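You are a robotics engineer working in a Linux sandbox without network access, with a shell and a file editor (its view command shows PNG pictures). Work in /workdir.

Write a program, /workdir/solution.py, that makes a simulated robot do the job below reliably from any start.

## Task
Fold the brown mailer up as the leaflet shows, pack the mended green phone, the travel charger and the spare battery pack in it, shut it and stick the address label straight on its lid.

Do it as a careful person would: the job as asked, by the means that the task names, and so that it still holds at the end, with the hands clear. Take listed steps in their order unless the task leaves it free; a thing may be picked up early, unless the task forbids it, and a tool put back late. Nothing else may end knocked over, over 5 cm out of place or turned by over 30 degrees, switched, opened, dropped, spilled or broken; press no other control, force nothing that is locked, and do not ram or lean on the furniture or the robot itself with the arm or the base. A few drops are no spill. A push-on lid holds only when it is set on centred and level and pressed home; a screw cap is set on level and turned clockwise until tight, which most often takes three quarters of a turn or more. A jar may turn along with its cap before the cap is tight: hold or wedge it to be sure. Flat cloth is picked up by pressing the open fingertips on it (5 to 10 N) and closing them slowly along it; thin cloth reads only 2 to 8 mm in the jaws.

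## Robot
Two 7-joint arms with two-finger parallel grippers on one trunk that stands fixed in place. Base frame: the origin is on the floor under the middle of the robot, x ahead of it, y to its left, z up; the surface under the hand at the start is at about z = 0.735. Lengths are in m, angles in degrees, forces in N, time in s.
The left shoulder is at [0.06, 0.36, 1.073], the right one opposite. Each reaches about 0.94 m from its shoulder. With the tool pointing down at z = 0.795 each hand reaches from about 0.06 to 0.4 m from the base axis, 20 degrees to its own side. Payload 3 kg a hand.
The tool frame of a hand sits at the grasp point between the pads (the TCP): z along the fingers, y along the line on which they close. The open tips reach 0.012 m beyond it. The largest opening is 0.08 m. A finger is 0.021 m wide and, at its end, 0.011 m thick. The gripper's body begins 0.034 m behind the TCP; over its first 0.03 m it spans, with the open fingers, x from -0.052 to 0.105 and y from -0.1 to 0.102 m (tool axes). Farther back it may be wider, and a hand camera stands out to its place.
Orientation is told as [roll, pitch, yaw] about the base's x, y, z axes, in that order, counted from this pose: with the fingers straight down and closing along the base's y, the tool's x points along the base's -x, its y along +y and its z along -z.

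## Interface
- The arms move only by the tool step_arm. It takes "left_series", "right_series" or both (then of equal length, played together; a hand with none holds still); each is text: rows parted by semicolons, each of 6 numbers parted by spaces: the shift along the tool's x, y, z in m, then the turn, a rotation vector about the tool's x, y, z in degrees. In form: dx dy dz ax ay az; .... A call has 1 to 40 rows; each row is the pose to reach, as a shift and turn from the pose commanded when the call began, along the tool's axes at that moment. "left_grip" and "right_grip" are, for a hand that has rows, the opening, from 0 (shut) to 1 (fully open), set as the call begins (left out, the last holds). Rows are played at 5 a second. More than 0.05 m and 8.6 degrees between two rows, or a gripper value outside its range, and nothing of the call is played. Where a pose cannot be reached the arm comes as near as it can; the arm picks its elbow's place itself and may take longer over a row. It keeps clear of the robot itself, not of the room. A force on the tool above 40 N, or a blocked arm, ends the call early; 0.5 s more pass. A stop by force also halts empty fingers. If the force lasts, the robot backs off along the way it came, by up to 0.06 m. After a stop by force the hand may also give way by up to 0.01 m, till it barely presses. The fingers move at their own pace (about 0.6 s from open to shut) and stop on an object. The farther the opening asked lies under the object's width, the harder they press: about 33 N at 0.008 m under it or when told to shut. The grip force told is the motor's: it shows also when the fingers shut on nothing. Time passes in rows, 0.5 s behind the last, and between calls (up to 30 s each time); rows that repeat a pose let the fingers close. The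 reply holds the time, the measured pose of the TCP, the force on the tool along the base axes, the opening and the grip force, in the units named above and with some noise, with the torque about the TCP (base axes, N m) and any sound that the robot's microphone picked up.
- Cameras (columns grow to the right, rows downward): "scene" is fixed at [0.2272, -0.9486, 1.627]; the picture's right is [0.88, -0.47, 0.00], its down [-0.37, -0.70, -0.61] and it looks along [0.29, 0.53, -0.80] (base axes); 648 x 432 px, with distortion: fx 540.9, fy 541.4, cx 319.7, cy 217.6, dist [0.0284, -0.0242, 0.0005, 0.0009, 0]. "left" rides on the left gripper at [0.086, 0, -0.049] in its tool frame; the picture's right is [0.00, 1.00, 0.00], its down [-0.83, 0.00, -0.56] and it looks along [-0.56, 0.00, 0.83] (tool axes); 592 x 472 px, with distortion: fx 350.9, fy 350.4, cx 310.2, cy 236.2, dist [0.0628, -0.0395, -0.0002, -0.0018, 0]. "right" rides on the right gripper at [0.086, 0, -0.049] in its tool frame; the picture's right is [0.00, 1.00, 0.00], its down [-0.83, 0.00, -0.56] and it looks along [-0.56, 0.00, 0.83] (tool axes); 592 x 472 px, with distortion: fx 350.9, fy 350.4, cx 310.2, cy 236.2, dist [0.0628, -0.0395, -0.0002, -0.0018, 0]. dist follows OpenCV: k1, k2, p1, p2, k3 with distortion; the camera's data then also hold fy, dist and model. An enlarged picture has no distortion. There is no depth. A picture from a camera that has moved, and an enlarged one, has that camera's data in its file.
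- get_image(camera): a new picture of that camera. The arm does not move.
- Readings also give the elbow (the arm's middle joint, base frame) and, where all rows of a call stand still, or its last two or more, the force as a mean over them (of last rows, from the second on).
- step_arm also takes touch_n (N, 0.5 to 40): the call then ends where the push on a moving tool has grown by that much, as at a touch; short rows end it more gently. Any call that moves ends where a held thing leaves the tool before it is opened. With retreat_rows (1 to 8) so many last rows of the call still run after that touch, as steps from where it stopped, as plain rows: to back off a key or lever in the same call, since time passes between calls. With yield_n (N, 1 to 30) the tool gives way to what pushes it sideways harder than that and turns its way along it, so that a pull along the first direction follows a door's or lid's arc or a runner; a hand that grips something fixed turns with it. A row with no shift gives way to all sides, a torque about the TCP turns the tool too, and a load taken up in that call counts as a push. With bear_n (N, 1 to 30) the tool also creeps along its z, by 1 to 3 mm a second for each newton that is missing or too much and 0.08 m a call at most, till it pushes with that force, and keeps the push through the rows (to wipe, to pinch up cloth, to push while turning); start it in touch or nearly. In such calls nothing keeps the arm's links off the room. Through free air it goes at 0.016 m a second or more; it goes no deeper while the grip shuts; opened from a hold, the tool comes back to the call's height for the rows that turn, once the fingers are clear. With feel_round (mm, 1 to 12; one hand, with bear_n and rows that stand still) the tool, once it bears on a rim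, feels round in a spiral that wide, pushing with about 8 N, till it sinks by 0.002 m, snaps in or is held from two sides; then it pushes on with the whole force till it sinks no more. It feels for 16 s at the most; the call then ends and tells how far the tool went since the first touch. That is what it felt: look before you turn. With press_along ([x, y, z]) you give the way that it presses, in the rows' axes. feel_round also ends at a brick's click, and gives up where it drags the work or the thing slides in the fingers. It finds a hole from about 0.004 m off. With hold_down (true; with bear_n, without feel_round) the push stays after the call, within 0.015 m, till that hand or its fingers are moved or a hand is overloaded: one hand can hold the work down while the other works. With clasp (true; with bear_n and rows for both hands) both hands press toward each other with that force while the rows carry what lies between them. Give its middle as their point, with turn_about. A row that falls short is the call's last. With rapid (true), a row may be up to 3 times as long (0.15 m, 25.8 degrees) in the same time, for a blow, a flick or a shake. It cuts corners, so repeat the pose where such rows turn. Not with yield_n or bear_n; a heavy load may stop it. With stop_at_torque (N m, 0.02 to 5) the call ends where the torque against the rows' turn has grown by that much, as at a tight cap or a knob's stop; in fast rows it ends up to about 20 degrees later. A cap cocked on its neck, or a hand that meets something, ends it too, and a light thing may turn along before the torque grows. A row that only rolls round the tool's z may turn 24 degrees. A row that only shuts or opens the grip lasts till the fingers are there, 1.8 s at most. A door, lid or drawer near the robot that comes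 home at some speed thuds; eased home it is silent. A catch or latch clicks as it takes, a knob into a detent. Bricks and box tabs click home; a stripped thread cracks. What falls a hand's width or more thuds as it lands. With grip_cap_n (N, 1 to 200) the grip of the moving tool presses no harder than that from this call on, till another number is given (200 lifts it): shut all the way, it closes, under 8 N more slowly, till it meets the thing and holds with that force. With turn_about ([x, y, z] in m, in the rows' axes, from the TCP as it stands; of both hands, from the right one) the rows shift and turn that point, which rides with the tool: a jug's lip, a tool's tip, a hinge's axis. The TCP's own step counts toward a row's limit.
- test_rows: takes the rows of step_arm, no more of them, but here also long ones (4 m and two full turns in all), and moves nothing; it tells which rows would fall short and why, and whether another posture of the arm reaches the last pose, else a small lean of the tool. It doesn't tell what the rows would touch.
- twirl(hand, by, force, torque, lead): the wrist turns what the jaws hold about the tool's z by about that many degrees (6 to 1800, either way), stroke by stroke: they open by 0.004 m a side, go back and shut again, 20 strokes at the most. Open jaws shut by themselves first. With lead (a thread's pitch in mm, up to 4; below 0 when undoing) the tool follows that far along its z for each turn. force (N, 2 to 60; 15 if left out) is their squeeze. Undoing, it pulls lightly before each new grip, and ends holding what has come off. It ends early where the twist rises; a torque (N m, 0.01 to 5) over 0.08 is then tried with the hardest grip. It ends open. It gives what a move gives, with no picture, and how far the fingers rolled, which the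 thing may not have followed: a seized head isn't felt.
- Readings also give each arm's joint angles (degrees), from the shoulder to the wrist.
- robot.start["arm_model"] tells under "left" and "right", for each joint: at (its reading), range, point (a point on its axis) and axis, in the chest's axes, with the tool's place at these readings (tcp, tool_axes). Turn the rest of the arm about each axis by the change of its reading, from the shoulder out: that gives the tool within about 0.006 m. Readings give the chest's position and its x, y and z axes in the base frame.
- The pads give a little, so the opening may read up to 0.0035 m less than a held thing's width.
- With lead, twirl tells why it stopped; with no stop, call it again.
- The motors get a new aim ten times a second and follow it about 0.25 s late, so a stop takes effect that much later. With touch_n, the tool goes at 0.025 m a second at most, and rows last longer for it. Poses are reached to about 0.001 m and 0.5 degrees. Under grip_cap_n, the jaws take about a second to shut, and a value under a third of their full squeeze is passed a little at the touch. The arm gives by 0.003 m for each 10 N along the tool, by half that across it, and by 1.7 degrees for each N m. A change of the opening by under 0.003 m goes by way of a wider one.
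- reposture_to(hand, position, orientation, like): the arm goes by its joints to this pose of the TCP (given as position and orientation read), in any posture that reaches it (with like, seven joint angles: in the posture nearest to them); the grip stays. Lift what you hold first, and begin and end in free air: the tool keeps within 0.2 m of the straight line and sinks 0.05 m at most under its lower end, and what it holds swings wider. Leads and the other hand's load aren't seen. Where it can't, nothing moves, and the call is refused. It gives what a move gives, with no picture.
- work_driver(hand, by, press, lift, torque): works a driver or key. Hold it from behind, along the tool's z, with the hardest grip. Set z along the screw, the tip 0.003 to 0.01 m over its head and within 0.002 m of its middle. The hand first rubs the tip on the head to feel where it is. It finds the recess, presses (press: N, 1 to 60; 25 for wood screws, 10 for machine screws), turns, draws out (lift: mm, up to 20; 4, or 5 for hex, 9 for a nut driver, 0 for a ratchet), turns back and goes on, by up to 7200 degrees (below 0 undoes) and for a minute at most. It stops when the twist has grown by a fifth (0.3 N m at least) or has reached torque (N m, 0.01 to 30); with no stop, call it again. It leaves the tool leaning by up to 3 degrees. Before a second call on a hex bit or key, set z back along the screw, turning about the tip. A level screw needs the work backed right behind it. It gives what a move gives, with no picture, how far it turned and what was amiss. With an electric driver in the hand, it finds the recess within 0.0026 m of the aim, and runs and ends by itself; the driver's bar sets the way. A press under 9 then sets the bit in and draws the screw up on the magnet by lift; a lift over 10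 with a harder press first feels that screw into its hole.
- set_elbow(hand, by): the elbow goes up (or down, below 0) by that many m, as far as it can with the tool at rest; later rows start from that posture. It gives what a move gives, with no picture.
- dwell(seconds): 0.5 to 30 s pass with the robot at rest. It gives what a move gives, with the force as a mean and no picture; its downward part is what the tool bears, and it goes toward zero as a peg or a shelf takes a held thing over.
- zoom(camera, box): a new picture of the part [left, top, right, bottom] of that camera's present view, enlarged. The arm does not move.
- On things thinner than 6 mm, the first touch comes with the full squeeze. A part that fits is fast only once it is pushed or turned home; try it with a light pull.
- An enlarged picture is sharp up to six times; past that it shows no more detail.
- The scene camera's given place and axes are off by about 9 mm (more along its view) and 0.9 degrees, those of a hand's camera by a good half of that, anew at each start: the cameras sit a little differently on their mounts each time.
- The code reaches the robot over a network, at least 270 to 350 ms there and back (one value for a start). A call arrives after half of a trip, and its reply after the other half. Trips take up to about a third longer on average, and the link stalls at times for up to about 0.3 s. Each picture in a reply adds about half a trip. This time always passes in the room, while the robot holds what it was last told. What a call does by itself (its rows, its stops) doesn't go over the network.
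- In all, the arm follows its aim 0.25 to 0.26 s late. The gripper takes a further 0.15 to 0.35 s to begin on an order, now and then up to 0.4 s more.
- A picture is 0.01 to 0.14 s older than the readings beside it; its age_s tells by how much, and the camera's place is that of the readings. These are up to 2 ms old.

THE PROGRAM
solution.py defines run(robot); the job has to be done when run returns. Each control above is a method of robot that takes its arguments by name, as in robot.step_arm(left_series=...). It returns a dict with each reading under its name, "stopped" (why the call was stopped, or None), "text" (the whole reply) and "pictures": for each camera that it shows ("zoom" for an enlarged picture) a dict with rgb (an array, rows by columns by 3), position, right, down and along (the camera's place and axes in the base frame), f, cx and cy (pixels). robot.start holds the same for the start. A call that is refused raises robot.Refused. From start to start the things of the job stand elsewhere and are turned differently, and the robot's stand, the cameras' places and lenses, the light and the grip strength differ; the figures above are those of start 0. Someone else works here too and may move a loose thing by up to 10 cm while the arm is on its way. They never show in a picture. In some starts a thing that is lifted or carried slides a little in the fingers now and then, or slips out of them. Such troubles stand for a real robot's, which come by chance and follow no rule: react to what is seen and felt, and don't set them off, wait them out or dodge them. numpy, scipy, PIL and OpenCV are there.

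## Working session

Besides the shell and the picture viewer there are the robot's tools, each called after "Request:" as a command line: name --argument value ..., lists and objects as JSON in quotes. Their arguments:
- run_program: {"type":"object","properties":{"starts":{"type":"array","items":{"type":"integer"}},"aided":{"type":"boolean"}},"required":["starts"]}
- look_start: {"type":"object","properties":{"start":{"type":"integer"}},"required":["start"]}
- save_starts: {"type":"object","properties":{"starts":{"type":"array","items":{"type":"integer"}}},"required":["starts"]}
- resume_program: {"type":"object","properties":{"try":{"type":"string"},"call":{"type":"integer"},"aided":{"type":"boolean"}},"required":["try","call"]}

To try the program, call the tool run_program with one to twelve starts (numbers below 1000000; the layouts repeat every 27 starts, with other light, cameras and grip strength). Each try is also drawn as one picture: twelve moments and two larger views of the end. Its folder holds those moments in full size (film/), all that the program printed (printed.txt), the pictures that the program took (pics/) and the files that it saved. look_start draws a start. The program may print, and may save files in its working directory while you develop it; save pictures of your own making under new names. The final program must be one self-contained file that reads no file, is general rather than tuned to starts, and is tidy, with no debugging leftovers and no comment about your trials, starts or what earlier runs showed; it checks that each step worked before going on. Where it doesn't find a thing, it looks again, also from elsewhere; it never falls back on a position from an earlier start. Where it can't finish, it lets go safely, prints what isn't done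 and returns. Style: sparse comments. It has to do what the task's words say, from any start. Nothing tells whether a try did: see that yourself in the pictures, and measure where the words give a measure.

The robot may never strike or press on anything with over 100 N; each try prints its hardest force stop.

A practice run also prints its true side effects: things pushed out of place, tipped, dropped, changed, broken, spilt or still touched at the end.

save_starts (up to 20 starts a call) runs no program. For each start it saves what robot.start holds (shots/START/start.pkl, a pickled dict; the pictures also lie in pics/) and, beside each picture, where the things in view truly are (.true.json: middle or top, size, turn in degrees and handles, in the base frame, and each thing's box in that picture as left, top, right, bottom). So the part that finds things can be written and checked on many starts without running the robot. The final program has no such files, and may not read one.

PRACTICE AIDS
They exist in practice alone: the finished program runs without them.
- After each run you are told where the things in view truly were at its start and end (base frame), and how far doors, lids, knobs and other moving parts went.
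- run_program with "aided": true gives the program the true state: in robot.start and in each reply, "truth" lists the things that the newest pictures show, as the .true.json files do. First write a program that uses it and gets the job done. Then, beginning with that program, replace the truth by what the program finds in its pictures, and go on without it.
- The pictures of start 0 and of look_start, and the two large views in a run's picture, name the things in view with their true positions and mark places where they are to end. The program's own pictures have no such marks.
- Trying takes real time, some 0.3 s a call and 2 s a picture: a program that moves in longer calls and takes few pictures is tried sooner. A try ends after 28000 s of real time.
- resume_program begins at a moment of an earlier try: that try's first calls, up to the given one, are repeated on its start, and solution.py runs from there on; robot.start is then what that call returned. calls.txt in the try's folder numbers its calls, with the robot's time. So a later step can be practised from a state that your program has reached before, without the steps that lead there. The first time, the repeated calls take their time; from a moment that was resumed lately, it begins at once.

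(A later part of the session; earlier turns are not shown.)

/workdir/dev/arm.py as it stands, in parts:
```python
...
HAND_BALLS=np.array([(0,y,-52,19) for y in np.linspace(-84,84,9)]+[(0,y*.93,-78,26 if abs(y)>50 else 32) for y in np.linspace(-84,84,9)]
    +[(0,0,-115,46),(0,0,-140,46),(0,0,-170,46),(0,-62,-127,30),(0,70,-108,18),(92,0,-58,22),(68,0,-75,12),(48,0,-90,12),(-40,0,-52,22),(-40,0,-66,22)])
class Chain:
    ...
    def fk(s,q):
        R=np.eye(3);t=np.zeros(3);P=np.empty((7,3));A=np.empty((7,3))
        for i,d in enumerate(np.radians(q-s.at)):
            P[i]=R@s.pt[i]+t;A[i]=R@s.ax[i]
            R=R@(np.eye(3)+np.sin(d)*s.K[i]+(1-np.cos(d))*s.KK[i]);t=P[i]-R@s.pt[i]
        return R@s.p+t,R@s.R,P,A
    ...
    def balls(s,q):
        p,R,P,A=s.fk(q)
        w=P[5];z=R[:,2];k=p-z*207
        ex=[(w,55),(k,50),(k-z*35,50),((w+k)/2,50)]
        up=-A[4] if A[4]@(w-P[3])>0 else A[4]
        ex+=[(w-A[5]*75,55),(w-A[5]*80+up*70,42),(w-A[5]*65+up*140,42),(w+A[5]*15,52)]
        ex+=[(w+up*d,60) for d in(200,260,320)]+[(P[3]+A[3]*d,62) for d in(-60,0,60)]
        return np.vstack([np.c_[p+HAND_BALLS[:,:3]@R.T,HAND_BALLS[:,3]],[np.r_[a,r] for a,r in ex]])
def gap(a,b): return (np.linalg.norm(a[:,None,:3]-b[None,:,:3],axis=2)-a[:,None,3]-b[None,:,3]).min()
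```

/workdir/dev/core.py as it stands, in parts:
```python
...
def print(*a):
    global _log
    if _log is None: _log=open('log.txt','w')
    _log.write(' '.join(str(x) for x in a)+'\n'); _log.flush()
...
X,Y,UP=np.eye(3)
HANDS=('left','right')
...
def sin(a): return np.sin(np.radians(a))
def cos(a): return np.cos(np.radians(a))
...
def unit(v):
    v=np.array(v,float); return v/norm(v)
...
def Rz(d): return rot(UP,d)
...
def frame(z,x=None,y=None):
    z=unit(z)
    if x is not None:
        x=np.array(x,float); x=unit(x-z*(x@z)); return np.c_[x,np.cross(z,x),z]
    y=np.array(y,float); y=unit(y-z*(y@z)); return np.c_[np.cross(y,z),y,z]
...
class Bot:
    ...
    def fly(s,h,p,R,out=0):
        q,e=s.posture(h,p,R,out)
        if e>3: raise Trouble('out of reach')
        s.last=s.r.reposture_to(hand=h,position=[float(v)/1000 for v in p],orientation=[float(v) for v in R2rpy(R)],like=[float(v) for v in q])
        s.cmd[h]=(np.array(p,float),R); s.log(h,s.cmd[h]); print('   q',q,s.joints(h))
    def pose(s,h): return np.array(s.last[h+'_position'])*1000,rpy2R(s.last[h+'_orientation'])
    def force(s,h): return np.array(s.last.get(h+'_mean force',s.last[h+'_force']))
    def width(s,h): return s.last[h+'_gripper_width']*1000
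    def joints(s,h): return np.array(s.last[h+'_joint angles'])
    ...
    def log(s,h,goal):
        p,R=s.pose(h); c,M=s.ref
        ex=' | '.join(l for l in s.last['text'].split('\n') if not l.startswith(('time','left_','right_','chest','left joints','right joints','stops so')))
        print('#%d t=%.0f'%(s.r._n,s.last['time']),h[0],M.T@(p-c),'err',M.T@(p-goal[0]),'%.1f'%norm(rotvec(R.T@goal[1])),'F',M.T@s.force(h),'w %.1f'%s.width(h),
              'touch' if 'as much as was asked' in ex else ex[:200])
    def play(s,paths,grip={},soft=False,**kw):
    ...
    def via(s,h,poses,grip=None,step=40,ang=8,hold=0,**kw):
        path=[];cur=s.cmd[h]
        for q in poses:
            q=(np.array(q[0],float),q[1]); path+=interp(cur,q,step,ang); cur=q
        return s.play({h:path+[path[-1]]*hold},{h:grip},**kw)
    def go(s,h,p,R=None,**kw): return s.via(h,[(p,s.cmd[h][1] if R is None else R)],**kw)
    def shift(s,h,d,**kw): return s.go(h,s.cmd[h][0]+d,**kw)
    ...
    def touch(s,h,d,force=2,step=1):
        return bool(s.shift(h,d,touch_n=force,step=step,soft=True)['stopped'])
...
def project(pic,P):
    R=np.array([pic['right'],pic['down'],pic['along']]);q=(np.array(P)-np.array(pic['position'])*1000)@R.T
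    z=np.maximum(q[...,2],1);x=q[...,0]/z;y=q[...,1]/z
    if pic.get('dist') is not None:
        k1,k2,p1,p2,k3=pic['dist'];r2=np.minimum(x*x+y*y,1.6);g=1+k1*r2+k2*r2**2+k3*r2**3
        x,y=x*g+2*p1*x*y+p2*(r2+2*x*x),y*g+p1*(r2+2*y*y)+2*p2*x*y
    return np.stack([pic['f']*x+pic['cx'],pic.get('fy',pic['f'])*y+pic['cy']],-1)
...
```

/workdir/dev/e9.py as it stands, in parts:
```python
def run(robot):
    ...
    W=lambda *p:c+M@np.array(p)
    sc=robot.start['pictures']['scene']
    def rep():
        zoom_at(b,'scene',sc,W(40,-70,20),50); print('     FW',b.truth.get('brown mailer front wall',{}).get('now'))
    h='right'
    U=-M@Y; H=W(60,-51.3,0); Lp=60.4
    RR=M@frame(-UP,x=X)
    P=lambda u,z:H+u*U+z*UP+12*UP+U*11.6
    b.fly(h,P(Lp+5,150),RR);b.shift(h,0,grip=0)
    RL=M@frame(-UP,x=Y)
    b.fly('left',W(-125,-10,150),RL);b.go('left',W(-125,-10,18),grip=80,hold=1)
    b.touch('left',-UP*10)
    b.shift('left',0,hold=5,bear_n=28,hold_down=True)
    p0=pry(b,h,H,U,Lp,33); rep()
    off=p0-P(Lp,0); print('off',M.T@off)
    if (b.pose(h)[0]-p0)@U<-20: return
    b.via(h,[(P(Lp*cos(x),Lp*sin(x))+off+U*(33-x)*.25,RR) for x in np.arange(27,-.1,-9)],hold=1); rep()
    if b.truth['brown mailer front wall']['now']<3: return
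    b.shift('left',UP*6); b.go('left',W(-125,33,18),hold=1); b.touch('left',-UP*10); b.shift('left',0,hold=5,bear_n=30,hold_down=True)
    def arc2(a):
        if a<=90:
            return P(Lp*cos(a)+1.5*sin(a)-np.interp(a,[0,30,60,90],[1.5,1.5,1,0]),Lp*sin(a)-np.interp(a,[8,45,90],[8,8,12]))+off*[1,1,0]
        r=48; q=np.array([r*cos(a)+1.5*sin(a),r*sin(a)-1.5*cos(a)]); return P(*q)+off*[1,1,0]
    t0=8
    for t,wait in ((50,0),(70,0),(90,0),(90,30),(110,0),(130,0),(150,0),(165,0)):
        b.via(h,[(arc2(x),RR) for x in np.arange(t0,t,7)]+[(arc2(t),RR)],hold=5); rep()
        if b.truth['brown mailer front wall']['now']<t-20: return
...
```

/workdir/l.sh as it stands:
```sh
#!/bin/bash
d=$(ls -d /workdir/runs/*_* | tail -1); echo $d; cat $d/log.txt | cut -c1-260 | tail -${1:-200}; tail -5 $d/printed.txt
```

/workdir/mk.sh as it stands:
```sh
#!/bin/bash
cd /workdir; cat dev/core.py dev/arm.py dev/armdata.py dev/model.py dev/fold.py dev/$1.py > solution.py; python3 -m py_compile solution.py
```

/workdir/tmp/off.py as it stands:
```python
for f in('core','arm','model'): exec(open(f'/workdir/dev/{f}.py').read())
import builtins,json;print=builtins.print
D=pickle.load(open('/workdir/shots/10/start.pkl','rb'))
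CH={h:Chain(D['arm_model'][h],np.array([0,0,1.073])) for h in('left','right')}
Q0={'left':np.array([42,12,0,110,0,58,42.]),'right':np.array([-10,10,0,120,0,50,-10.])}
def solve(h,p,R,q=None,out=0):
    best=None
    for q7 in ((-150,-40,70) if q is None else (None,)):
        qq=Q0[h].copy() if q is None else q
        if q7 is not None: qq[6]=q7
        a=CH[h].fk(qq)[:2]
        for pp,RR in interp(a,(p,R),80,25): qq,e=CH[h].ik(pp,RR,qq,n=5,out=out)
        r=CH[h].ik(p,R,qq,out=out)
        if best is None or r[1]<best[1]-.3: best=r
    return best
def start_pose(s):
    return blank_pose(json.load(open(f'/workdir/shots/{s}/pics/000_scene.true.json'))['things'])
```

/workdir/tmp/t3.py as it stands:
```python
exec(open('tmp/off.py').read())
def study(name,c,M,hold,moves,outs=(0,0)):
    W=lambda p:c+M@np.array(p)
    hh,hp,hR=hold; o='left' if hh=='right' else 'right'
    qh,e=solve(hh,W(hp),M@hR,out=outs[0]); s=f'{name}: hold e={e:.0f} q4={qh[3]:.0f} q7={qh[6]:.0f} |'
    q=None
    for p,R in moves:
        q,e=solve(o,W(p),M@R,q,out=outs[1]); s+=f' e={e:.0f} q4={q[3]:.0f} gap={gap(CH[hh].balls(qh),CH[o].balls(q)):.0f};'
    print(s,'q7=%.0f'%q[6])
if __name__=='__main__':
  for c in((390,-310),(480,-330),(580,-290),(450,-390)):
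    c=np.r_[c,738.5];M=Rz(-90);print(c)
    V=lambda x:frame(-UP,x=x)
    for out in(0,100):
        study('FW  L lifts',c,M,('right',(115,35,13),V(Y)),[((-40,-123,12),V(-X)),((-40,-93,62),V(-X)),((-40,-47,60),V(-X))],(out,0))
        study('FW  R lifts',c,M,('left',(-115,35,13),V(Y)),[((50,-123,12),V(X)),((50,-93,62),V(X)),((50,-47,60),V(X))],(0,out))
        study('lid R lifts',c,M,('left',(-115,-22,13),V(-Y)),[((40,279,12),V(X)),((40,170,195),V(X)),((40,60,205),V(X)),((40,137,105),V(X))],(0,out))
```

```bash
cd /workdir && ./l.sh | grep -v "pic #" | tail -n +9
```

```text
#7 t=16 l [-124.2  -10.2   13.3] err [ 0.8 -0.2 -0.4] 0.2 F [-10.5  -2.1  22.8] w 79.8 
#8 t=19 r [  61.5 -126.8   15.6] err [1.5 1.5 0.1] 0.3 F [-0.2 -0.   0.3] w 0.2 
#9 t=21 r [  60.  -127.5   10.4] err [-0.   0.8  4.9] 0.3 F [-0.7 -0.9  1.5] w 0.2 touch
#10 t=22 r [  61.3 -127.7   10.9] err [1.3 0.6 0. ] 0.3 F [ 0.2 -0.8 -0.1] w 0.2 
#11 t=24 r [  60.5 -127.3   10.8] err [  0.5 -11.   -0.1] 0.3 F [ 1.6 -0.3  0.8] w 0.2 touch
#12 t=25 r [  60.8 -126.5   11. ] err [ 0.8  0.8 -0.4] 0.3 F [ 0.4 -0.1 -0.9] w 0.2 
#13 t=27 r [  59.8 -122.5   11.9] err [-0.2 -7.2  0.5] 0.3 F [-0.5 -0.7 -0.1] w 0.2 touch
#14 t=34 r [  60.3 -102.8   45. ] err [0.3 9.9 0.7] 0.3 F [-0.1  0.3  1. ] w 0.2 
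     FW 0.3
off [ 0.   0.8 -0.6]
#16 t=36 r [  59.  -131.6   10.7] err [-1.  -0.9 -0.7] 0.3 F [-0.3 -0.6 -0.1] w 0.2 
     FW 0.3
```

```bash
cd /workdir && cat > dev/fold.py <<'EOF'
TIP,BACK=12,11.6
def hold(b,h,p,R,force=25,grip=80):
    b.go(h,p+UP*(TIP+6),R,grip=grip,hold=1)
    b.touch(h,-UP*10)
    b.shift(h,0,hold=4,bear_n=force*.8,hold_down=True)
    side=b.force(h)*[1,1,0]
    b.shift(h,side/5,step=.7,hold=3,bear_n=force,hold_down=True)
def pry(b,h,H,U,L,ang,push=5,R=None):
    """H: point on the hinge, U: outward."""
    R=b.cmd[h][1] if R is None else R
    P=lambda u,z:H+(u+BACK)*U+(z+TIP)*UP
    b.go(h,P(L+4,3.5),R,hold=1)
    b.touch(h,-UP*10)
    for i in range(3):
        b.shift(h,UP*.4,hold=1)
        b.touch(h,-U*12,3.5,1)
        if (b.pose(h)[0]-P(L,0))@U<2: break
    b.shift(h,0,hold=5,bear_n=push,press_along=[float(v) for v in -R.T@unit(U+UP*.6)])
    p0=b.cmd[h][0]
    n=int(np.ceil(L*np.radians(ang)/max(1.5,L/45)))
    rows=[(p0,R)]*3+[(p0+U*L*(cos(a)-1)+UP*L*sin(a),R) for a in np.linspace(0,ang,n+1)[1:]]
    b.play({h:rows},bear_n=push,press_along=[float(v) for v in -R.T@U])
    return p0
EOF
python3 - <<'EOF'
s=open('/workdir/dev/e9.py').read()
a=s.index("    RL=M@"); e=s.index("    p0=pry")
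s=s[:a]+"""    RL=M@frame(-UP,x=-X)
    b.fly('left',W(-78,0,150),RL); hold(b,'left',W(-78,0,0),RL,grip=70)
"""+s[e:]
s=s.replace("b.shift('left',UP*6); b.go('left',W(-125,33,18),hold=1); b.touch('left',-UP*10); b.shift('left',0,hold=5,bear_n=30,hold_down=True)","b.shift('left',UP*40); RL=M@frame(-UP,x=Y); b.fly('left',W(-125,33,100),RL); hold(b,'left',W(-125,33,0),RL,30)")
open('/workdir/dev/e9.py','w').write(s)
EOF
./mk.sh e9
```

```text
(no output)
```

Request:
run_program --starts '[15]' --aided true

```text
start 15: the program crashed; ended at 6 s after 3 calls; force stops 0; side effects: none; picture: runs/028_start15/film.png
truly, at the start (base frame, m): brown mailer middle [0.504, -0.378, 0.738], turned -69.0 degrees; mended green phone middle [0.439, -0.641, 0.743], turned -89.0 degrees; brown mailer inside top [0.508, -0.376, 0.74], turned -69.0 degrees; travel charger middle [0.737, -0.673, 0.745], turned -80.0 degrees; spare battery pack middle [0.579, -0.725, 0.743], turned 26.0 degrees; address label middle [0.529, -0.034, 0.81], turned -87.0 degrees; label feeder middle [0.572, -0.032, 0.772], turned -87.0 degrees; brown mailer left inner wall middle [0.435, -0.2, 0.738], turned to -0.0 degrees (shut 90.0, open 0.0); brown mailer front wall middle [0.428, -0.407, 0.738], turned to 0.0 degrees (shut 90.0, open 0.0); brown mailer left wall top middle [0.447, -0.231, 0.738], turned to -0.0 degrees (shut 90.0, open 0.0); brown mailer left front ear middle [0.388, -0.302, 0.738], turned to -0.0 degrees (shut 90.0, open 0.0); brown mailer left back ear middle [0.538, -0.243, 0.738], turned to 0.0 degrees (shut 90.0, open 0.0); brown mailer right front ear middle [0.471, -0.512, 0.738], turned to -0.0 degrees (shut 90.0, open 0.0); brown mailer left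 outer wall middle [0.459, -0.262, 0.738], turned to -0.0 degrees (shut 90.0, open 0.0); brown mailer left lid wing middle [0.618, -0.221, 0.738], turned to 0.0 degrees (shut 90.0, open 0.0); thumb nut middle [0.44, 0.105, 0.744], turned 90.0 degrees
truly, at the end (base frame, m): brown mailer middle [0.504, -0.378, 0.738], turned -69.0 degrees; mended green phone middle [0.439, -0.641, 0.743], turned -89.0 degrees; brown mailer inside top [0.508, -0.376, 0.74], turned -69.0 degrees; travel charger middle [0.737, -0.673, 0.745], turned -80.0 degrees; spare battery pack middle [0.579, -0.725, 0.743], turned 26.0 degrees; address label middle [0.529, -0.034, 0.81], turned -87.0 degrees; brown mailer right front ear middle [0.471, -0.512, 0.738], turned to -0.0 degrees (shut 90.0, open 0.0); brown mailer front wall middle [0.428, -0.407, 0.738], turned to 0.0 degrees (shut 90.0, open 0.0); brown mailer right outer wall middle [0.55, -0.493, 0.738], turned to -0.0 degrees (shut 90.0, open 0.0); brown mailer right wall top middle [0.562, -0.525, 0.738], turned to -0.0 degrees (shut 90.0, open 0.0); brown mailer left front ear middle [0.388, -0.302, 0.738], turned to -0.0 degrees (shut 90.0, open 0.0); brown mailer right inner wall middle [0.574, -0.555, 0.738], turned to -0.0 degrees (shut 90.0, open 0.0); brown mailer right back ear middle [0.621, -0.453, 0.738], turned to 0.0 degrees (shut 90.0, open 0.0); brown mailer back wall middle [0.581, -0.348, 0.738], turned to -0.0 degrees (shut 90.0, open 0.0); brown mailer left outer wall middle [0.459, -0.262, 0.738], turned to -0.0 degrees (shut 90.0, open 0.0); brown mailer left wall top middle [0.447, -0.231, 0.738], turned to -0.0 degrees (shut 90.0, open 0.0)
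truly, parts that move: brown mailer left inner wall turns from 90 (shut) to 0 (open) degrees: -0 at the start, -0 to -0 on the way, -0 at the end; brown mailer front wall turns from 90 (shut) to 0 (open) degrees: 0 at the start, 0 to 0 on the way, 0 at the end; brown mailer left wall top turns from 90 (shut) to 0 (open) degrees: -0 at the start, -0 to -0 on the way, -0 at the end; brown mailer left front ear turns from 90 (shut) to 0 (open) degrees: -0 at the start, -0 to -0 on the way, -0 at the end; brown mailer left back ear turns from 90 (shut) to 0 (open) degrees: 0 at the start, 0 to 0 on the way, 0 at the end; brown mailer right front ear turns from 90 (shut) to 0 (open) degrees: -0 at the start, -0 to -0 on the way, -0 at the end; brown mailer left outer wall turns from 90 (shut) to 0 (open) degrees: -0 at the start, -0 to -0 on the way, -0 at the end; brown mailer left lid wing turns from 90 (shut) to 0 (open) degrees: 0 at the start, 0 to 0 on the way, 0 at the end
Traceback (most recent call last):
  File "solution.py", line 264, in run
    b.fly('left',W(-78,0,150),RL); hold(b,'left',W(-78,0,0),RL,grip=70)
    ~~~~~^^^^^^^^^^^^^^^^^^^^^^^^
  File "solution.py", line 51, in fly
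    s.last=s.r.reposture_to(hand=h,position=[float(v)/1000 for v in p],orientation=[float(v) for v in R2rpy(R)],like=[float(v) for v in q])
           ~~~~~~~~~~~~~~~~^^^^^^^^^^^^^^^^^^^^^^^^^^^^^^^^^^^^^^^^^^^^^^^^^^^^^^^^^^^^^^^^^^^^^^^^^^^^^^^^^^^^^^^^^^^^^^^^^^^^^^^^^^^^^^^^
Refused: it found no way there; nothing moved
```

```bash
cd /workdir && ./l.sh | grep -v "pic #" | tail -n +6
```

```text
           ~~~~~~~~~~~~^^
Refused: it found no way there; nothing moved
```

```bash
cd /workdir && python3 - <<'EOF'
s=open('/workdir/dev/e9.py').read()
s=s.replace("b.fly(h,P(Lp+5,150),RR);","b.fly(h,P(Lp+5,150)+M@X*160,RR);")
s=s.replace("    p0=pry","    b.go(h,P(Lp+5,40),RR)\n    p0=pry")
s=s.replace("b.shift('left',UP*40); RL","b.shift('left',UP*60); b.via(h,[(P(Lp+5,40),RR),(P(Lp+5,100)+M@X*160,RR)]); RL")
s=s.replace("    def arc2","    b.via(h,[(P(Lp+8,60),RR),(P(Lp+8,5),RR)]); b.go(h,P(Lp+5,0)+off,step=2)\n    def arc2")
open('/workdir/dev/e9.py','w').write(s)
s=open('/workdir/dev/core.py').read()
s=s.replace("""'w %.1f'%s.width(h),""","""'w %.1f'%s.width(h),'g %.0f'%gap(*[s.chain[k].balls(s.joints(k)) for k in HANDS]),""")
open('/workdir/dev/core.py','w').write(s)
EOF
./mk.sh e9
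```

```text
(no output)
```

Request:
run_program --starts '[15]' --aided true

```text
start 15: the program crashed; ended at 20 s after 8 calls; force stops 1, the hardest at 40 N; side effects: pk box is still touched; picture: runs/029_start15/film.png
truly, at the start (base frame, m): brown mailer middle [0.504, -0.378, 0.738], turned -69.0 degrees; mended green phone middle [0.439, -0.641, 0.743], turned -89.0 degrees; brown mailer inside top [0.508, -0.376, 0.74], turned -69.0 degrees; travel charger middle [0.737, -0.673, 0.745], turned -80.0 degrees; spare battery pack middle [0.579, -0.725, 0.743], turned 26.0 degrees; address label middle [0.529, -0.034, 0.81], turned -87.0 degrees; label feeder middle [0.572, -0.032, 0.772], turned -87.0 degrees; brown mailer left inner wall middle [0.435, -0.2, 0.738], turned to -0.0 degrees (shut 90.0, open 0.0); brown mailer front wall middle [0.428, -0.407, 0.738], turned to 0.0 degrees (shut 90.0, open 0.0); brown mailer left wall top middle [0.447, -0.231, 0.738], turned to -0.0 degrees (shut 90.0, open 0.0); brown mailer left front ear middle [0.388, -0.302, 0.738], turned to -0.0 degrees (shut 90.0, open 0.0); brown mailer left back ear middle [0.538, -0.243, 0.738], turned to 0.0 degrees (shut 90.0, open 0.0); brown mailer right front ear middle [0.471, -0.512, 0.738], turned to -0.0 degrees (shut 90.0, open 0.0); brown mailer left outer wall middle [0.459, -0.262, 0.738], turned to -0.0 degrees (shut 90.0, open 0.0); brown mailer left lid wing middle [0.618, -0.221, 0.738], turned to 0.0 degrees (shut 90.0, open 0.0); thumb nut middle [0.44, 0.105, 0.744], turned 90.0 degrees
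truly, at the end (base frame, m): brown mailer middle [0.505, -0.378, 0.738], turned -69.0 degrees; mended green phone middle [0.439, -0.641, 0.743], turned -89.0 degrees; brown mailer inside top [0.509, -0.376, 0.74], turned -69.0 degrees; travel charger middle [0.737, -0.673, 0.745], turned -80.0 degrees; spare battery pack middle [0.579, -0.725, 0.743], turned 26.0 degrees; address label middle [0.529, -0.034, 0.81], turned -87.0 degrees; brown mailer left outer wall middle [0.46, -0.262, 0.739], turned to 0.1 degrees (shut 90.0, open 0.0); brown mailer left wall top middle [0.447, -0.231, 0.739], turned to -0.0 degrees (shut 90.0, open 0.0); brown mailer right front ear middle [0.471, -0.512, 0.739], turned to -0.0 degrees (shut 90.0, open 0.0); brown mailer left back ear middle [0.539, -0.244, 0.739], turned to 0.1 degrees (shut 90.0, open 0.0); brown mailer left front ear middle [0.389, -0.302, 0.739], turned to 0.1 degrees (shut 90.0, open 0.0); brown mailer front wall middle [0.429, -0.408, 0.739], turned to 0.1 degrees (shut 90.0, open 0.0); brown mailer left inner wall middle [0.435, -0.2, 0.739], turned to -0.0 degrees (shut 90.0, open 0.0); brown mailer back wall middle [0.581, -0.348, 0.738], turned to 0.0 degrees (shut 90.0, open 0.0); brown mailer right outer wall middle [0.55, -0.493, 0.738], turned to 0.0 degrees (shut 90.0, open 0.0); brown mailer left lid wing middle [0.618, -0.221, 0.739], turned to 0.0 degrees (shut 90.0, open 0.0)
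truly, parts that move: brown mailer left inner wall turns from 90 (shut) to 0 (open) degrees: -0 at the start, -0 to -0 on the way, -0 at the end; brown mailer front wall turns from 90 (shut) to 0 (open) degrees: 0 at the start, 0 to 0.1 on the way, 0.1 at the end; brown mailer left wall top turns from 90 (shut) to 0 (open) degrees: -0 at the start, -0 to -0 on the way, -0 at the end; brown mailer left front ear turns from 90 (shut) to 0 (open) degrees: -0 at the start, -0 to 0.1 on the way, 0.1 at the end; brown mailer left back ear turns from 90 (shut) to 0 (open) degrees: 0 at the start, 0 to 0.1 on the way, 0.1 at the end; brown mailer right front ear turns from 90 (shut) to 0 (open) degrees: -0 at the start, -0 to -0 on the way, -0 at the end; brown mailer left outer wall turns from 90 (shut) to 0 (open) degrees: -0 at the start, -0 to 0.1 on the way, 0.1 at the end; brown mailer left lid wing turns from 90 (shut) to 0 (open) degrees: 0 at the start, 0 to 0 on the way, 0 at the end
Traceback (most recent call last):
  File "solution.py", line 265, in run
    b.go(h,P(Lp+5,40),RR)
    ~~~~^^^^^^^^^^^^^^^^^
  File "solution.py", line 98, in go
    def go(s,h,p,R=None,**kw): return s.via(h,[(p,s.cmd[h][1] if R is None else R)],**kw)
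                                      ~~~~~^^^^^^^^^^^^^^^^^^^^^^^^^^^^^^^^^^^^^^^^^^^^^^
  File "solution.py", line 97, in via
    return s.play({h:path+[path[-1]]*hold},{h:grip},**kw)
           ~~~~~~^^^^^^^^^^^^^^^^^^^^^^^^^^^^^^^^^^^^^^^^
  File "solution.py", line 90, in play
    if not soft and 'as much as was asked' not in s.last['text']: raise Trouble(s.last['stopped'])
                                                                  ^^^^^^^^^^^^^^^^^^^^^^^^^^^^^^^^
<run_path>.Trouble: stopped in row 5 (left hand): the force on the tool passed its limit at 40 N (the readings are from after the stop) (forearm on the other arm); the commanded pose is now the measured one
```

```bash
cd /workdir && ./l.sh | grep -v "pic #" | tail -n +6
```

```text
   q [ 57.7  57.8   0.4  55.5  -0.4  66.7 -10.5] [ 56.7  57.8   2.2  55.5  -1.9  66.7 -10. ]
#5 t=10 l [-78.9  -1.3  17.4] err [-0.9 -1.3 -0.6] 0.2 F [-0.8 -0.7  0.1] w 69.9 g 193 
#6 t=13 l [-78.4  -0.6  13.6] err [-0.4 -0.6  5.6] 0.2 F [-0.2  0.7  1. ] w 69.9 g 194 touch
#7 t=15 l [-77.3  -0.4  13.5] err [ 0.7 -0.4 -0.1] 0.1 F [-10.6  -1.4  17.1] w 69.9 g 194 
#8 t=17 l [-77.2  -0.4  13.5] err [ 2.9 -0.1  0. ] 0.3 F [-6.1 -1.  24.2] w 69.9 g 196 
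#9 t=20 r [  63.5 -128.4   55.2] err [ 3.5 -0.1  3.2] 0.3 F [-0.2 -0.  -0.1] w 0.0 g 67 the left forearm leant on something, up to 33 N | stopped in row 5 (left hand): the force on the tool passed its limit at 40 N (the readings are from after the stop) (forea
           ~~~~~~^^^^^^^^^^^^^^^^^^^^^^^^^^^^^^^^^^^^^^^^
  File "solution.py", line 90, in play
    if not soft and 'as much as was asked' not in s.last['text']: raise Trouble(s.last['stopped'])
                                                                  ^^^^^^^^^^^^^^^^^^^^^^^^^^^^^^^^
<run_path>.Trouble: stopped in row 5 (left hand): the force on the tool passed its limit at 40 N (the readings are from after the stop) (forearm on the other arm); the commanded pose is now the measured one
```

```bash
cd /workdir && ls runs/029*/film runs/029*; cat runs/029*/log.txt | head -6; cat runs/029*/calls.txt | cut -c1-400 | tail -3
```

```text
runs/029_start15:
calls.txt
film
film.png
log.txt
pics
printed.txt
solution.py

runs/029_start15/film:
00_0s.png
01_0s.png
02_6s.png
03_6s.png
04_6s.png
05_13s.png
06_13s.png
07_20s.png
08_20s.png
09_20s.png
10_20s.png
11_20s.png
#2 t=4 r [ 219.9 -128.2  162. ] err [-0.1  0.1  0. ] 0.3 F [ 0.5 -0.6 -0.1] w 79.9 g 245 
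   q [ -32.5    5.9   -1.1  140.     0.2   34.2 -145.1] [ -32.5    5.9   -1.2  139.8    0.6   34.4 -145.4]
#3 t=6 r [ 220.  -128.4  162. ] err [ 0.  -0.1  0. ] 0.3 F [-0.   0.3 -0.1] w 0.0 g 245 
#4 t=9 l [-78.    0.2 150. ] err [-0.   0.2  0. ] 0.1 F [0.  0.  0.8] w 79.8 g 173 
   q [ 57.7  57.8   0.4  55.5  -0.4  66.7 -10.5] [ 56.7  57.8   2.2  55.5  -1.9  66.7 -10. ]
#5 t=10 l [-78.9  -1.3  17.4] err [-0.9 -1.3 -0.6] 0.2 F [-0.8 -0.7  0.1] w 69.9 g 193 
6 14.6 s step_arm
7 16.8 s step_arm
8 19.8 s step_arm
```

View /workdir/runs/029_start15/film.png

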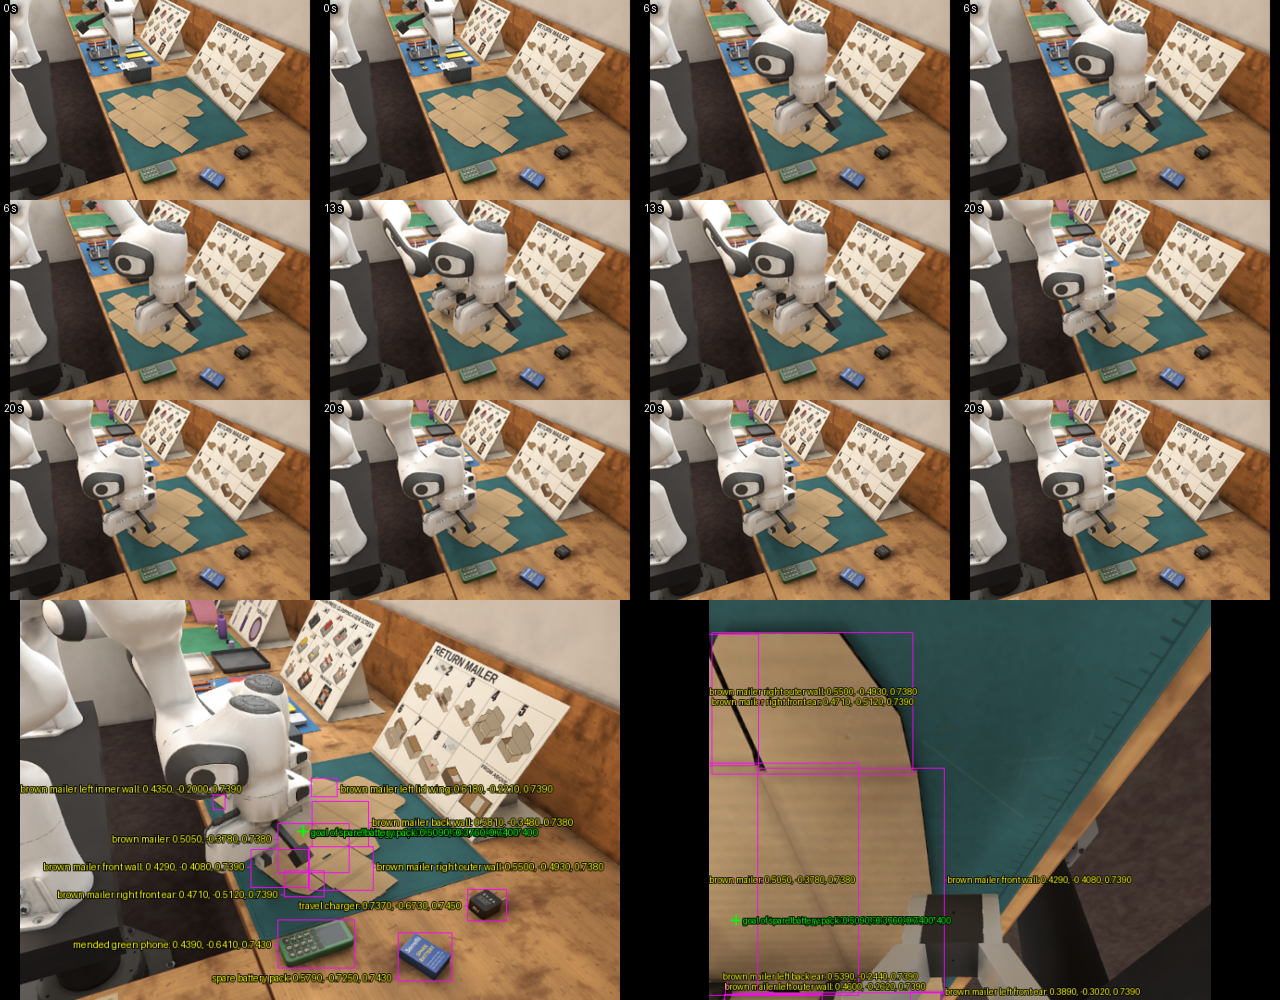

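```bash
cd /workdir && cat > tmp/ov.py <<'EOF'
exec(open('tmp/off.py').read())
D=pickle.load(open('shots/15/start.pkl','rb'))
pic=D['pictures']['scene']
c,M=start_pose(15);W=lambda *p:c+M@np.array(p)
ql,_=solve('left',W(-77.2,-.4,13.5),M@frame(-UP,x=-X))
out=[]
for f,pr in(('05_13s',W(220,-128,162)),('11_20s',W(63,-128,55))):
    qr,_=solve('right',pr,M@frame(-UP,x=X))
    im=cv2.imread(f'runs/029_start15/film/{f}.png');print(im.shape,pic['rgb'].shape)
    k=im.shape[1]/pic['rgb'].shape[1]
    for h,q,col in(('left',ql,(0,0,255)),('right',qr,(255,0,0))):
        B=CH[h].balls(q)[18:]
        for b in B:
            u=project(pic,b[:3])*k;z=(b[:3]-np.array(pic['position'])*1000)@pic['along']
            cv2.circle(im,tuple(u.astype(int)),int(k*pic['f']*b[3]/z),col,1)
        p,R,P,A=CH[h].fk(q);print(h,q,'A5',A[5]*100,'w',P[5])
    out.append(im)
cv2.imwrite('tmp/m.png',np.hstack(out))
EOF
python3 tmp/ov.py
```

```text
(400, 640, 3) (432, 648, 3)
left [ 57.9  72.8   0.3  48.4  -0.3  58.8 -10.5] A5 [84.9 52.8  0. ] w [ 429.4 -231.4  959. ]
right [ -32.6    5.9   -1.   139.9    0.2   34.2 -145.1] A5 [55.5 83.2 -0. ] w [ 392.  -580.4 1107.5]
(400, 640, 3) (432, 648, 3)
left [ 57.9  72.8   0.3  48.4  -0.3  58.8 -10.5] A5 [84.9 52.8  0. ] w [ 429.4 -231.4  959. ]
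right [ -18.7   11.    -0.6  160.3    0.7    8.7 -131.3] A5 [34.2 94.   0. ] w [ 325.3 -453.  1000.5]
```

View /workdir/tmp/m.png

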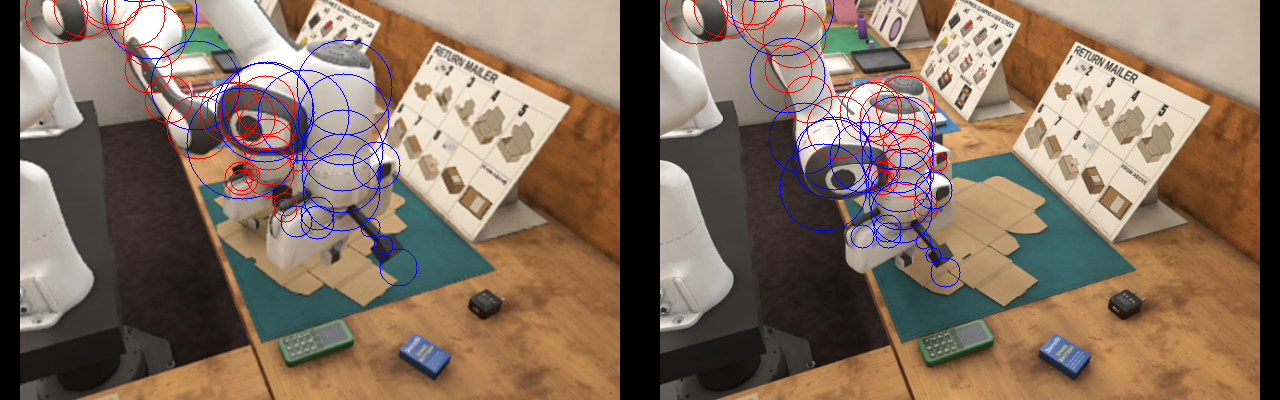

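```bash
cd /workdir && python3 - <<'EOF'
s=open('dev/arm.py').read()
s=s.replace("(0,-62,-127,30),(0,70,-108,18)","(0,-62,-120,28),(0,62,-120,28)")
s=s.replace("ex+=[(w-A[5]*75,55),(w-A[5]*80+up*70,42),(w-A[5]*65+up*140,42),(w+A[5]*15,52)]","side=-A[5]*np.sign(P[0,1])\n        ex+=[(w+side*75,55),(w+side*82+up*70,42),(w+side*68+up*140,42),(w-side*15,52)]")
open('dev/arm.py','w').write(s)
EOF
cat > tmp/t4.py <<'EOF'
exec(open('tmp/t3.py').read().split("if __name__")[0])
V=lambda x,z=-UP:frame(z,x=x)
c,M=start_pose(15)
study('bad',c,M,('left',(-78,0,13),V(-X)),[((63,-128,55),V(X))])
study('ok27',c,M,('left',(-125,-10,13),V(Y)),[((60,-128,12),V(X)),((60,-102,45),V(X))])
study('ok26',c,M,('left',(-150,36,13),V(Y)),[((60,-128,12),V(X)),((60,-60,60),V(X)),((60,-14,25),V(X))])
for yaw in(-130,-110,-90,-70,-50,-30):
  M=Rz(yaw);c=np.array([500,-340,738.5]);print(yaw)
  for outs in((0,0),(100,100)):
    study('FW R',c,M,('left',(-115,10,13),V(Y)),[((60,-128,12),V(X)),((60,-60,60),V(X)),((60,-14,25),V(X))],outs)
    study('FW L',c,M,('right',(115,10,13),V(Y)),[((-60,-128,12),V(-X)),((-60,-60,60),V(-X)),((-60,-14,25),V(-X))],outs)
EOF
python3 tmp/t4.py
```

```text
bad: hold e=0 q4=49 q7=-11 | e=0 q4=160 gap=11; q7=-131
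ok27: hold e=0 q4=74 q7=-101 | e=0 q4=158 gap=39; e=0 q4=157 gap=32; q7=-128
ok26: hold e=0 q4=80 q7=-104 | e=0 q4=158 gap=72; e=0 q4=151 gap=56; e=0 q4=143 gap=28; q7=-121
-130
FW R: hold e=11 q4=21 q7=-165 | e=0 q4=160 gap=27; e=0 q4=163 gap=37; e=0 q4=155 gap=16; q7=-53
FW L: hold e=0 q4=156 q7=-152 | e=0 q4=91 gap=48; e=0 q4=71 gap=16; e=0 q4=37 gap=-9; q7=-76
FW R: hold e=18 q4=42 q7=-153 | e=0 q4=158 gap=49; e=0 q4=158 gap=35; e=0 q4=149 gap=15; q7=-5
FW L: hold e=0 q4=149 q7=-99 | e=0 q4=88 gap=62; e=0 q4=67 gap=45; e=11 q4=47 gap=22; q7=-57
-110
FW R: hold e=0 q4=59 q7=-149 | e=0 q4=160 gap=52; e=0 q4=161 gap=26; e=0 q4=152 gap=-2; q7=-75
FW L: hold e=0 q4=149 q7=-173 | e=0 q4=90 gap=14; e=0 q4=75 gap=14; e=0 q4=54 gap=-1; q7=-55
FW R: hold e=2 q4=56 q7=-127 | e=0 q4=159 gap=62; e=0 q4=156 gap=44; e=0 q4=146 gap=15; q7=-29
FW L: hold e=0 q4=143 q7=-127 | e=0 q4=87 gap=62; e=0 q4=71 gap=45; e=4 q4=53 gap=18; q7=-34
-90
FW R: hold e=0 q4=74 q7=-127 | e=0 q4=167 gap=44; e=0 q4=158 gap=21; e=0 q4=148 gap=8; q7=-95
FW L: hold e=0 q4=142 q7=-192 | e=0 q4=83 gap=2; e=0 q4=74 gap=-17; e=0 q4=61 gap=-9; q7=-34
FW R: hold e=0 q4=70 q7=-103 | e=0 q4=157 gap=62; e=0 q4=154 gap=45; e=0 q4=143 gap=14; q7=-53
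FW L: hold e=0 q4=137 q7=-151 | e=0 q4=80 gap=49; e=0 q4=71 gap=45; e=1 q4=57 gap=15; q7=-11
-70
FW R: hold e=0 q4=81 q7=-105 | e=0 q4=161 gap=38; e=0 q4=154 gap=27; e=0 q4=145 gap=-4; q7=-115
FW L: hold e=1 q4=135 q7=-207 | e=0 q4=69 gap=10; e=0 q4=69 gap=-36; e=0 q4=62 gap=-34; q7=-12
FW R: hold e=0 q4=78 q7=-81 | e=0 q4=153 gap=62; e=0 q4=149 gap=45; e=0 q4=140 gap=14; q7=-75
FW L: hold e=0 q4=131 q7=-173 | e=0 q4=65 gap=14; e=0 q4=65 gap=14; e=1 q4=58 gap=14; q7=12
-50
FW R: hold e=0 q4=83 q7=-82 | e=0 q4=153 gap=32; e=0 q4=148 gap=-10; e=0 q4=141 gap=-34; q7=-134
FW L: hold e=5 q4=129 q7=117 | e=0 q4=34 gap=31; e=0 q4=57 gap=-7; e=0 q4=60 gap=-31; q7=9
FW R: hold e=0 q4=80 q7=-58 | e=0 q4=147 gap=62; e=0 q4=145 gap=45; e=0 q4=137 gap=14; q7=-96
FW L: hold e=0 q4=126 q7=-193 | e=12 q4=46 gap=-1; e=3 q4=55 gap=-15; e=2 q4=57 gap=-8; q7=33
-30
FW R: hold e=0 q4=80 q7=-58 | e=0 q4=145 gap=7; e=0 q4=143 gap=-31; e=0 q4=138 gap=-42; q7=-152
FW L: hold e=0 q4=125 q7=117 | e=49 q4=15 gap=49; e=2 q4=27 gap=-6; e=7 q4=8 gap=-30; q7=31
FW R: hold e=0 q4=77 q7=-34 | e=0 q4=140 gap=62; e=0 q4=140 gap=15; e=0 q4=134 gap=-6; q7=-116
FW L: hold e=3 q4=122 q7=-207 | e=51 q4=30 gap=-22; e=13 q4=45 gap=-36; e=5 q4=52 gap=-30; q7=52
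```

```bash
cd /workdir && python3 - <<'EOF'
s=open('/workdir/dev/e9.py').read()
s=s.replace("RL=M@frame(-UP,x=-X)","RL=M@frame(-UP,x=Y)").replace("W(-78,0,150)","W(-125,-10,150)").replace("hold(b,'left',W(-78,0,0),RL,grip=70)","hold(b,'left',W(-125,-10,0),RL,30)")
s=s.replace("b.shift('left',UP*60); b.via(h,[(P(Lp+5,40),RR),(P(Lp+5,100)+M@X*160,RR)]); RL=M@frame(-UP,x=Y); b.fly('left',W(-125,33,100),RL); hold(b,'left',W(-125,33,0),RL,30)","b.shift('left',UP*12); hold(b,'left',W(-145,25,0),RL,30)")
s=s.replace("    b.via(h,[(P(Lp+8,60),RR),(P(Lp+8,5),RR)]); b.go(h,P(Lp+5,0)+off,step=2)\n","")
open('/workdir/dev/e9.py','w').write(s)
s=open('/workdir/dev/fold.py').read()
s=s.replace("side/5","side/2.8")
open('/workdir/dev/fold.py','w').write(s)
EOF
./mk.sh e9
```

```text
(no output)
```

Request:
run_program --starts '[15]' --aided true

```text
start 15: the program ran to its end; ended at 41 s after 17 calls; force stops 0; side effects: pk box is still touched; pk box left inner is still touched; picture: runs/030_start15/film.png
truly, at the start (base frame, m): brown mailer middle [0.504, -0.378, 0.738], turned -69.0 degrees; mended green phone middle [0.439, -0.641, 0.743], turned -89.0 degrees; brown mailer inside top [0.508, -0.376, 0.74], turned -69.0 degrees; travel charger middle [0.737, -0.673, 0.745], turned -80.0 degrees; spare battery pack middle [0.579, -0.725, 0.743], turned 26.0 degrees; address label middle [0.529, -0.034, 0.81], turned -87.0 degrees; label feeder middle [0.572, -0.032, 0.772], turned -87.0 degrees; brown mailer left inner wall middle [0.435, -0.2, 0.738], turned to -0.0 degrees (shut 90.0, open 0.0); brown mailer front wall middle [0.428, -0.407, 0.738], turned to 0.0 degrees (shut 90.0, open 0.0); brown mailer left wall top middle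 [0.447, -0.231, 0.738], turned to -0.0 degrees (shut 90.0, open 0.0); brown mailer left front ear middle [0.388, -0.302, 0.738], turned to -0.0 degrees (shut 90.0, open 0.0); brown mailer left back ear middle [0.538, -0.243, 0.738], turned to 0.0 degrees (shut 90.0, open 0.0); brown mailer right front ear middle [0.471, -0.512, 0.738], turned to -0.0 degrees (shut 90.0, open 0.0); brown mailer left outer wall middle [0.459, -0.262, 0.738], turned to -0.0 degrees (shut 90.0, open 0.0); brown mailer left lid wing middle [0.618, -0.221, 0.738], turned to 0.0 degrees (shut 90.0, open 0.0); thumb nut middle [0.44, 0.105, 0.744], turned 90.0 degrees
truly, at the end (base frame, m): brown mailer middle [0.507, -0.377, 0.738], turned -68.0 degrees; mended green phone middle [0.439, -0.641, 0.743], turned -89.0 degrees; brown mailer inside top [0.51, -0.376, 0.74], turned -68.0 degrees; travel charger middle [0.737, -0.673, 0.745], turned -80.0 degrees; spare battery pack middle [0.579, -0.725, 0.743], turned 26.0 degrees; address label middle [0.529, -0.034, 0.81], turned -87.0 degrees; brown mailer left outer wall middle [0.46, -0.262, 0.738], turned to 0.0 degrees (shut 90.0, open 0.0); brown mailer left wall top middle [0.447, -0.231, 0.738], turned to -0.8 degrees (shut 90.0, open 0.0); brown mailer left inner wall middle [0.435, -0.201, 0.738], turned to 0.9 degrees (shut 90.0, open 0.0); brown mailer left front ear middle [0.39, -0.303, 0.74], turned to 1.3 degrees (shut 90.0, open 0.0); brown mailer right front ear middle [0.474, -0.512, 0.74], turned to -0.0 degrees (shut 90.0, open 0.0); brown mailer front wall middle [0.431, -0.408, 0.74], turned to 2.2 degrees (shut 90.0, open 0.0); brown mailer left back ear middle [0.539, -0.243, 0.739], turned to 1.1 degrees (shut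 90.0, open 0.0); brown mailer right outer wall middle [0.553, -0.492, 0.739], turned to 0.1 degrees (shut 90.0, open 0.0); brown mailer back wall middle [0.583, -0.346, 0.739], turned to -0.0 degrees (shut 90.0, open 0.0); brown mailer right wall top middle [0.566, -0.524, 0.739], turned to -0.2 degrees (shut 90.0, open 0.0)
truly, parts that move: brown mailer left inner wall turns from 90 (shut) to 0 (open) degrees: -0 at the start, -0 to 0.9 on the way, 0.9 at the end; brown mailer front wall turns from 90 (shut) to 0 (open) degrees: 0 at the start, 0 to 15.9 on the way, 2.2 at the end; brown mailer left wall top turns from 90 (shut) to 0 (open) degrees: -0 at the start, -0.8 to -0 on the way, -0.8 at the end; brown mailer left front ear turns from 90 (shut) to 0 (open) degrees: -0 at the start, -0 to 3.6 on the way, 1.3 at the end; brown mailer left back ear turns from 90 (shut) to 0 (open) degrees: 0 at the start, 0 to 4.7 on the way, 1.1 at the end; brown mailer right front ear turns from 90 (shut) to 0 (open) degrees: -0 at the start, -0 to -0 on the way, -0 at the end; brown mailer left outer wall turns from 90 (shut) to 0 (open) degrees: -0 at the start, -0 to 5.2 on the way, 0 at the end; brown mailer left lid wing turns from 90 (shut) to 0 (open) degrees: 0 at the start, 0 to 0 on the way, 0 at the end
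```

```bash
cd /workdir && ./l.sh | grep -v "pic #" | tail -n +8
```

```text
#6 t=14 l [-125.3  -10.5   13.6] err [-0.3 -0.5  5.6] 0.3 F [0.7 0.2 0.1] w 79.8 g 173 touch
#7 t=16 l [-124.5  -10.5   13.4] err [ 0.5 -0.5 -0.2] 0.2 F [-10.2  -2.6  19.9] w 79.8 g 173 
#8 t=19 l [-124.5  -10.5   13.3] err [ 4.1  0.4 -0.1] 0.3 F [-4.8 -1.8 30.3] w 79.8 g 173 
#9 t=22 r [  61.9 -128.3   54.4] err [1.9 0.  2.4] 0.2 F [-0.4 -0.1 -0.3] w 0.0 g 46 
#10 t=23 r [  62.6 -129.4   15.9] err [ 2.6 -2.1  0.4] 0.3 F [ 0.2 -0.5  0.3] w 0.0 g 46 
#11 t=26 r [  60.7 -127.8   10.5] err [ 0.7 -0.5  5. ] 0.2 F [0.6 0.1 1.8] w 0.0 g 43 touch
#12 t=27 r [  60.3 -128.2   10.8] err [ 0.3 -0.9 -0.1] 0.3 F [0.3 0.7 0.5] w 0.0 g 43 
#13 t=29 r [  60.3 -123.8   11. ] err [ 0.3 -8.5  0.1] 0.3 F [0.  0.3 0.1] w 0.0 g 42 touch
#14 t=31 r [  59.8 -122.3   10.4] err [-0.2  1.5 -0.5] 0.1 F [-0.7 -2.4  3.5] w 0.0 g 40 
#15 t=38 r [  59.7 -117.1   40.7] err [-0.3 -4.4 -2.3] 0.5 F [-1.1 -3.9 -2.7] w 0.0 g 38 
     FW 15.9
off [-0.   0.8 -1.9]
#17 t=40 r [  59.8 -127.    10.5] err [-0.2  3.7  0.4] 0.2 F [0.2 1.8 2.7] w 0.0 g 43 
     FW 2.2
```

```bash
cd /workdir && cat > dev/fold.py <<'EOF'
TIP,BACK=12,11.6
def drop(R,w=0):
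    """How far the fingers reach below the TCP."""
    return TIP*-R[2,2]+9*abs(R[2,0])+(w/2+10)*abs(R[2,1])
def hold(b,h,p,R,force=30,grip=70):
    b.go(h,p+UP*(drop(R,grip)+7),R,grip=grip,hold=1)
    b.touch(h,-UP*14)
    down=[float(v) for v in -R.T@UP]
    b.shift(h,0,hold=4,bear_n=force*.8,hold_down=True,press_along=down)
    side=b.force(h)*[1,1,0]
    b.shift(h,side/2.4,step=.7,hold=3,bear_n=force,hold_down=True,press_along=down)
def pry(b,h,H,U,L,ang,push=5,R=None):
    """H: point on the hinge, U: outward."""
    R=b.cmd[h][1] if R is None else R
    P=lambda u,z:H+(u+BACK)*U+(z+TIP)*UP
    b.go(h,P(L+4,3.5),R,hold=1)
    b.touch(h,-UP*10)
    for i in range(3):
        b.shift(h,UP*.4,hold=1)
        b.touch(h,-U*12,3.5,1)
        if (b.pose(h)[0]-P(L,0))@U<2: break
    b.shift(h,0,hold=5,bear_n=push,press_along=[float(v) for v in -R.T@unit(U+UP*.6)])
    p0=b.cmd[h][0]
    n=int(np.ceil(L*np.radians(ang)/max(1.5,L/45)))
    rows=[(p0,R)]*3+[(p0+U*L*(cos(a)-1)+UP*L*sin(a),R) for a in np.linspace(0,ang,n+1)[1:]]
    b.play({h:rows},bear_n=push,press_along=[float(v) for v in -R.T@U])
    return p0
EOF
python3 - <<'EOF'
s=open('/workdir/dev/e9.py').read()
s=s.replace("RL=M@frame(-UP,x=Y)","RL=M@frame([sin(25),0,-cos(25)],x=-X)").replace("W(-125,-10,150)","W(-50,0,150)").replace("hold(b,'left',W(-125,-10,0),RL,30)","hold(b,'left',W(-50,0,0),RL,30)")
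s=s.replace("hold(b,'left',W(-145,25,0),RL,30)","hold(b,'left',W(-180,0,0),RL,30)")
s=s.replace("off=p0-P(Lp,0);","off=(p0-P(Lp,0))*[1,1,0]-UP*1.2;")
open('/workdir/dev/e9.py','w').write(s)
EOF
./mk.sh e9; cat > tmp/t4.py <<'EOF'
exec(open('tmp/t3.py').read().split("if __name__")[0])
V=lambda x,z=-UP:frame(z,x=x)
c,M=start_pose(15)
for o in (0,60):
  study('s1',c,M,('left',(-50,0,16),V(-X,[sin(25),0,-cos(25)])),[((60,-128,12),V(X)),((60,-108,45),V(X))],(o,o))
  study('s2',c,M,('left',(-180,0,16),V(-X,[sin(25),0,-cos(25)])),[((60,-128,12),V(X)),((60,-60,60),V(X)),((60,-14,25),V(X))],(o,o))
EOF
python3 tmp/t4.py
```

```text
s1: hold e=0 q4=70 q7=-21 | e=0 q4=158 gap=34; e=0 q4=157 gap=45; q7=-128
s2: hold e=0 q4=104 q7=-55 | e=0 q4=158 gap=94; e=0 q4=151 gap=105; e=0 q4=143 gap=108; q7=-121
s1: hold e=0 q4=68 q7=9 | e=0 q4=152 gap=60; e=0 q4=154 gap=59; q7=-94
s2: hold e=0 q4=104 q7=23 | e=0 q4=152 gap=182; e=0 q4=149 gap=154; e=0 q4=140 gap=142; q7=-92
```

```bash
cd /workdir && sed -i 's/b.fly(h,P(Lp+5,150)+M@X\*160,RR)/b.fly(h,P(Lp+5,150)+M@X*100,RR,60)/; s/W(-50,0,150),RL)/W(-50,0,150),RL,60)/' dev/e9.py && ./mk.sh e9
```

```text
(no output)
```

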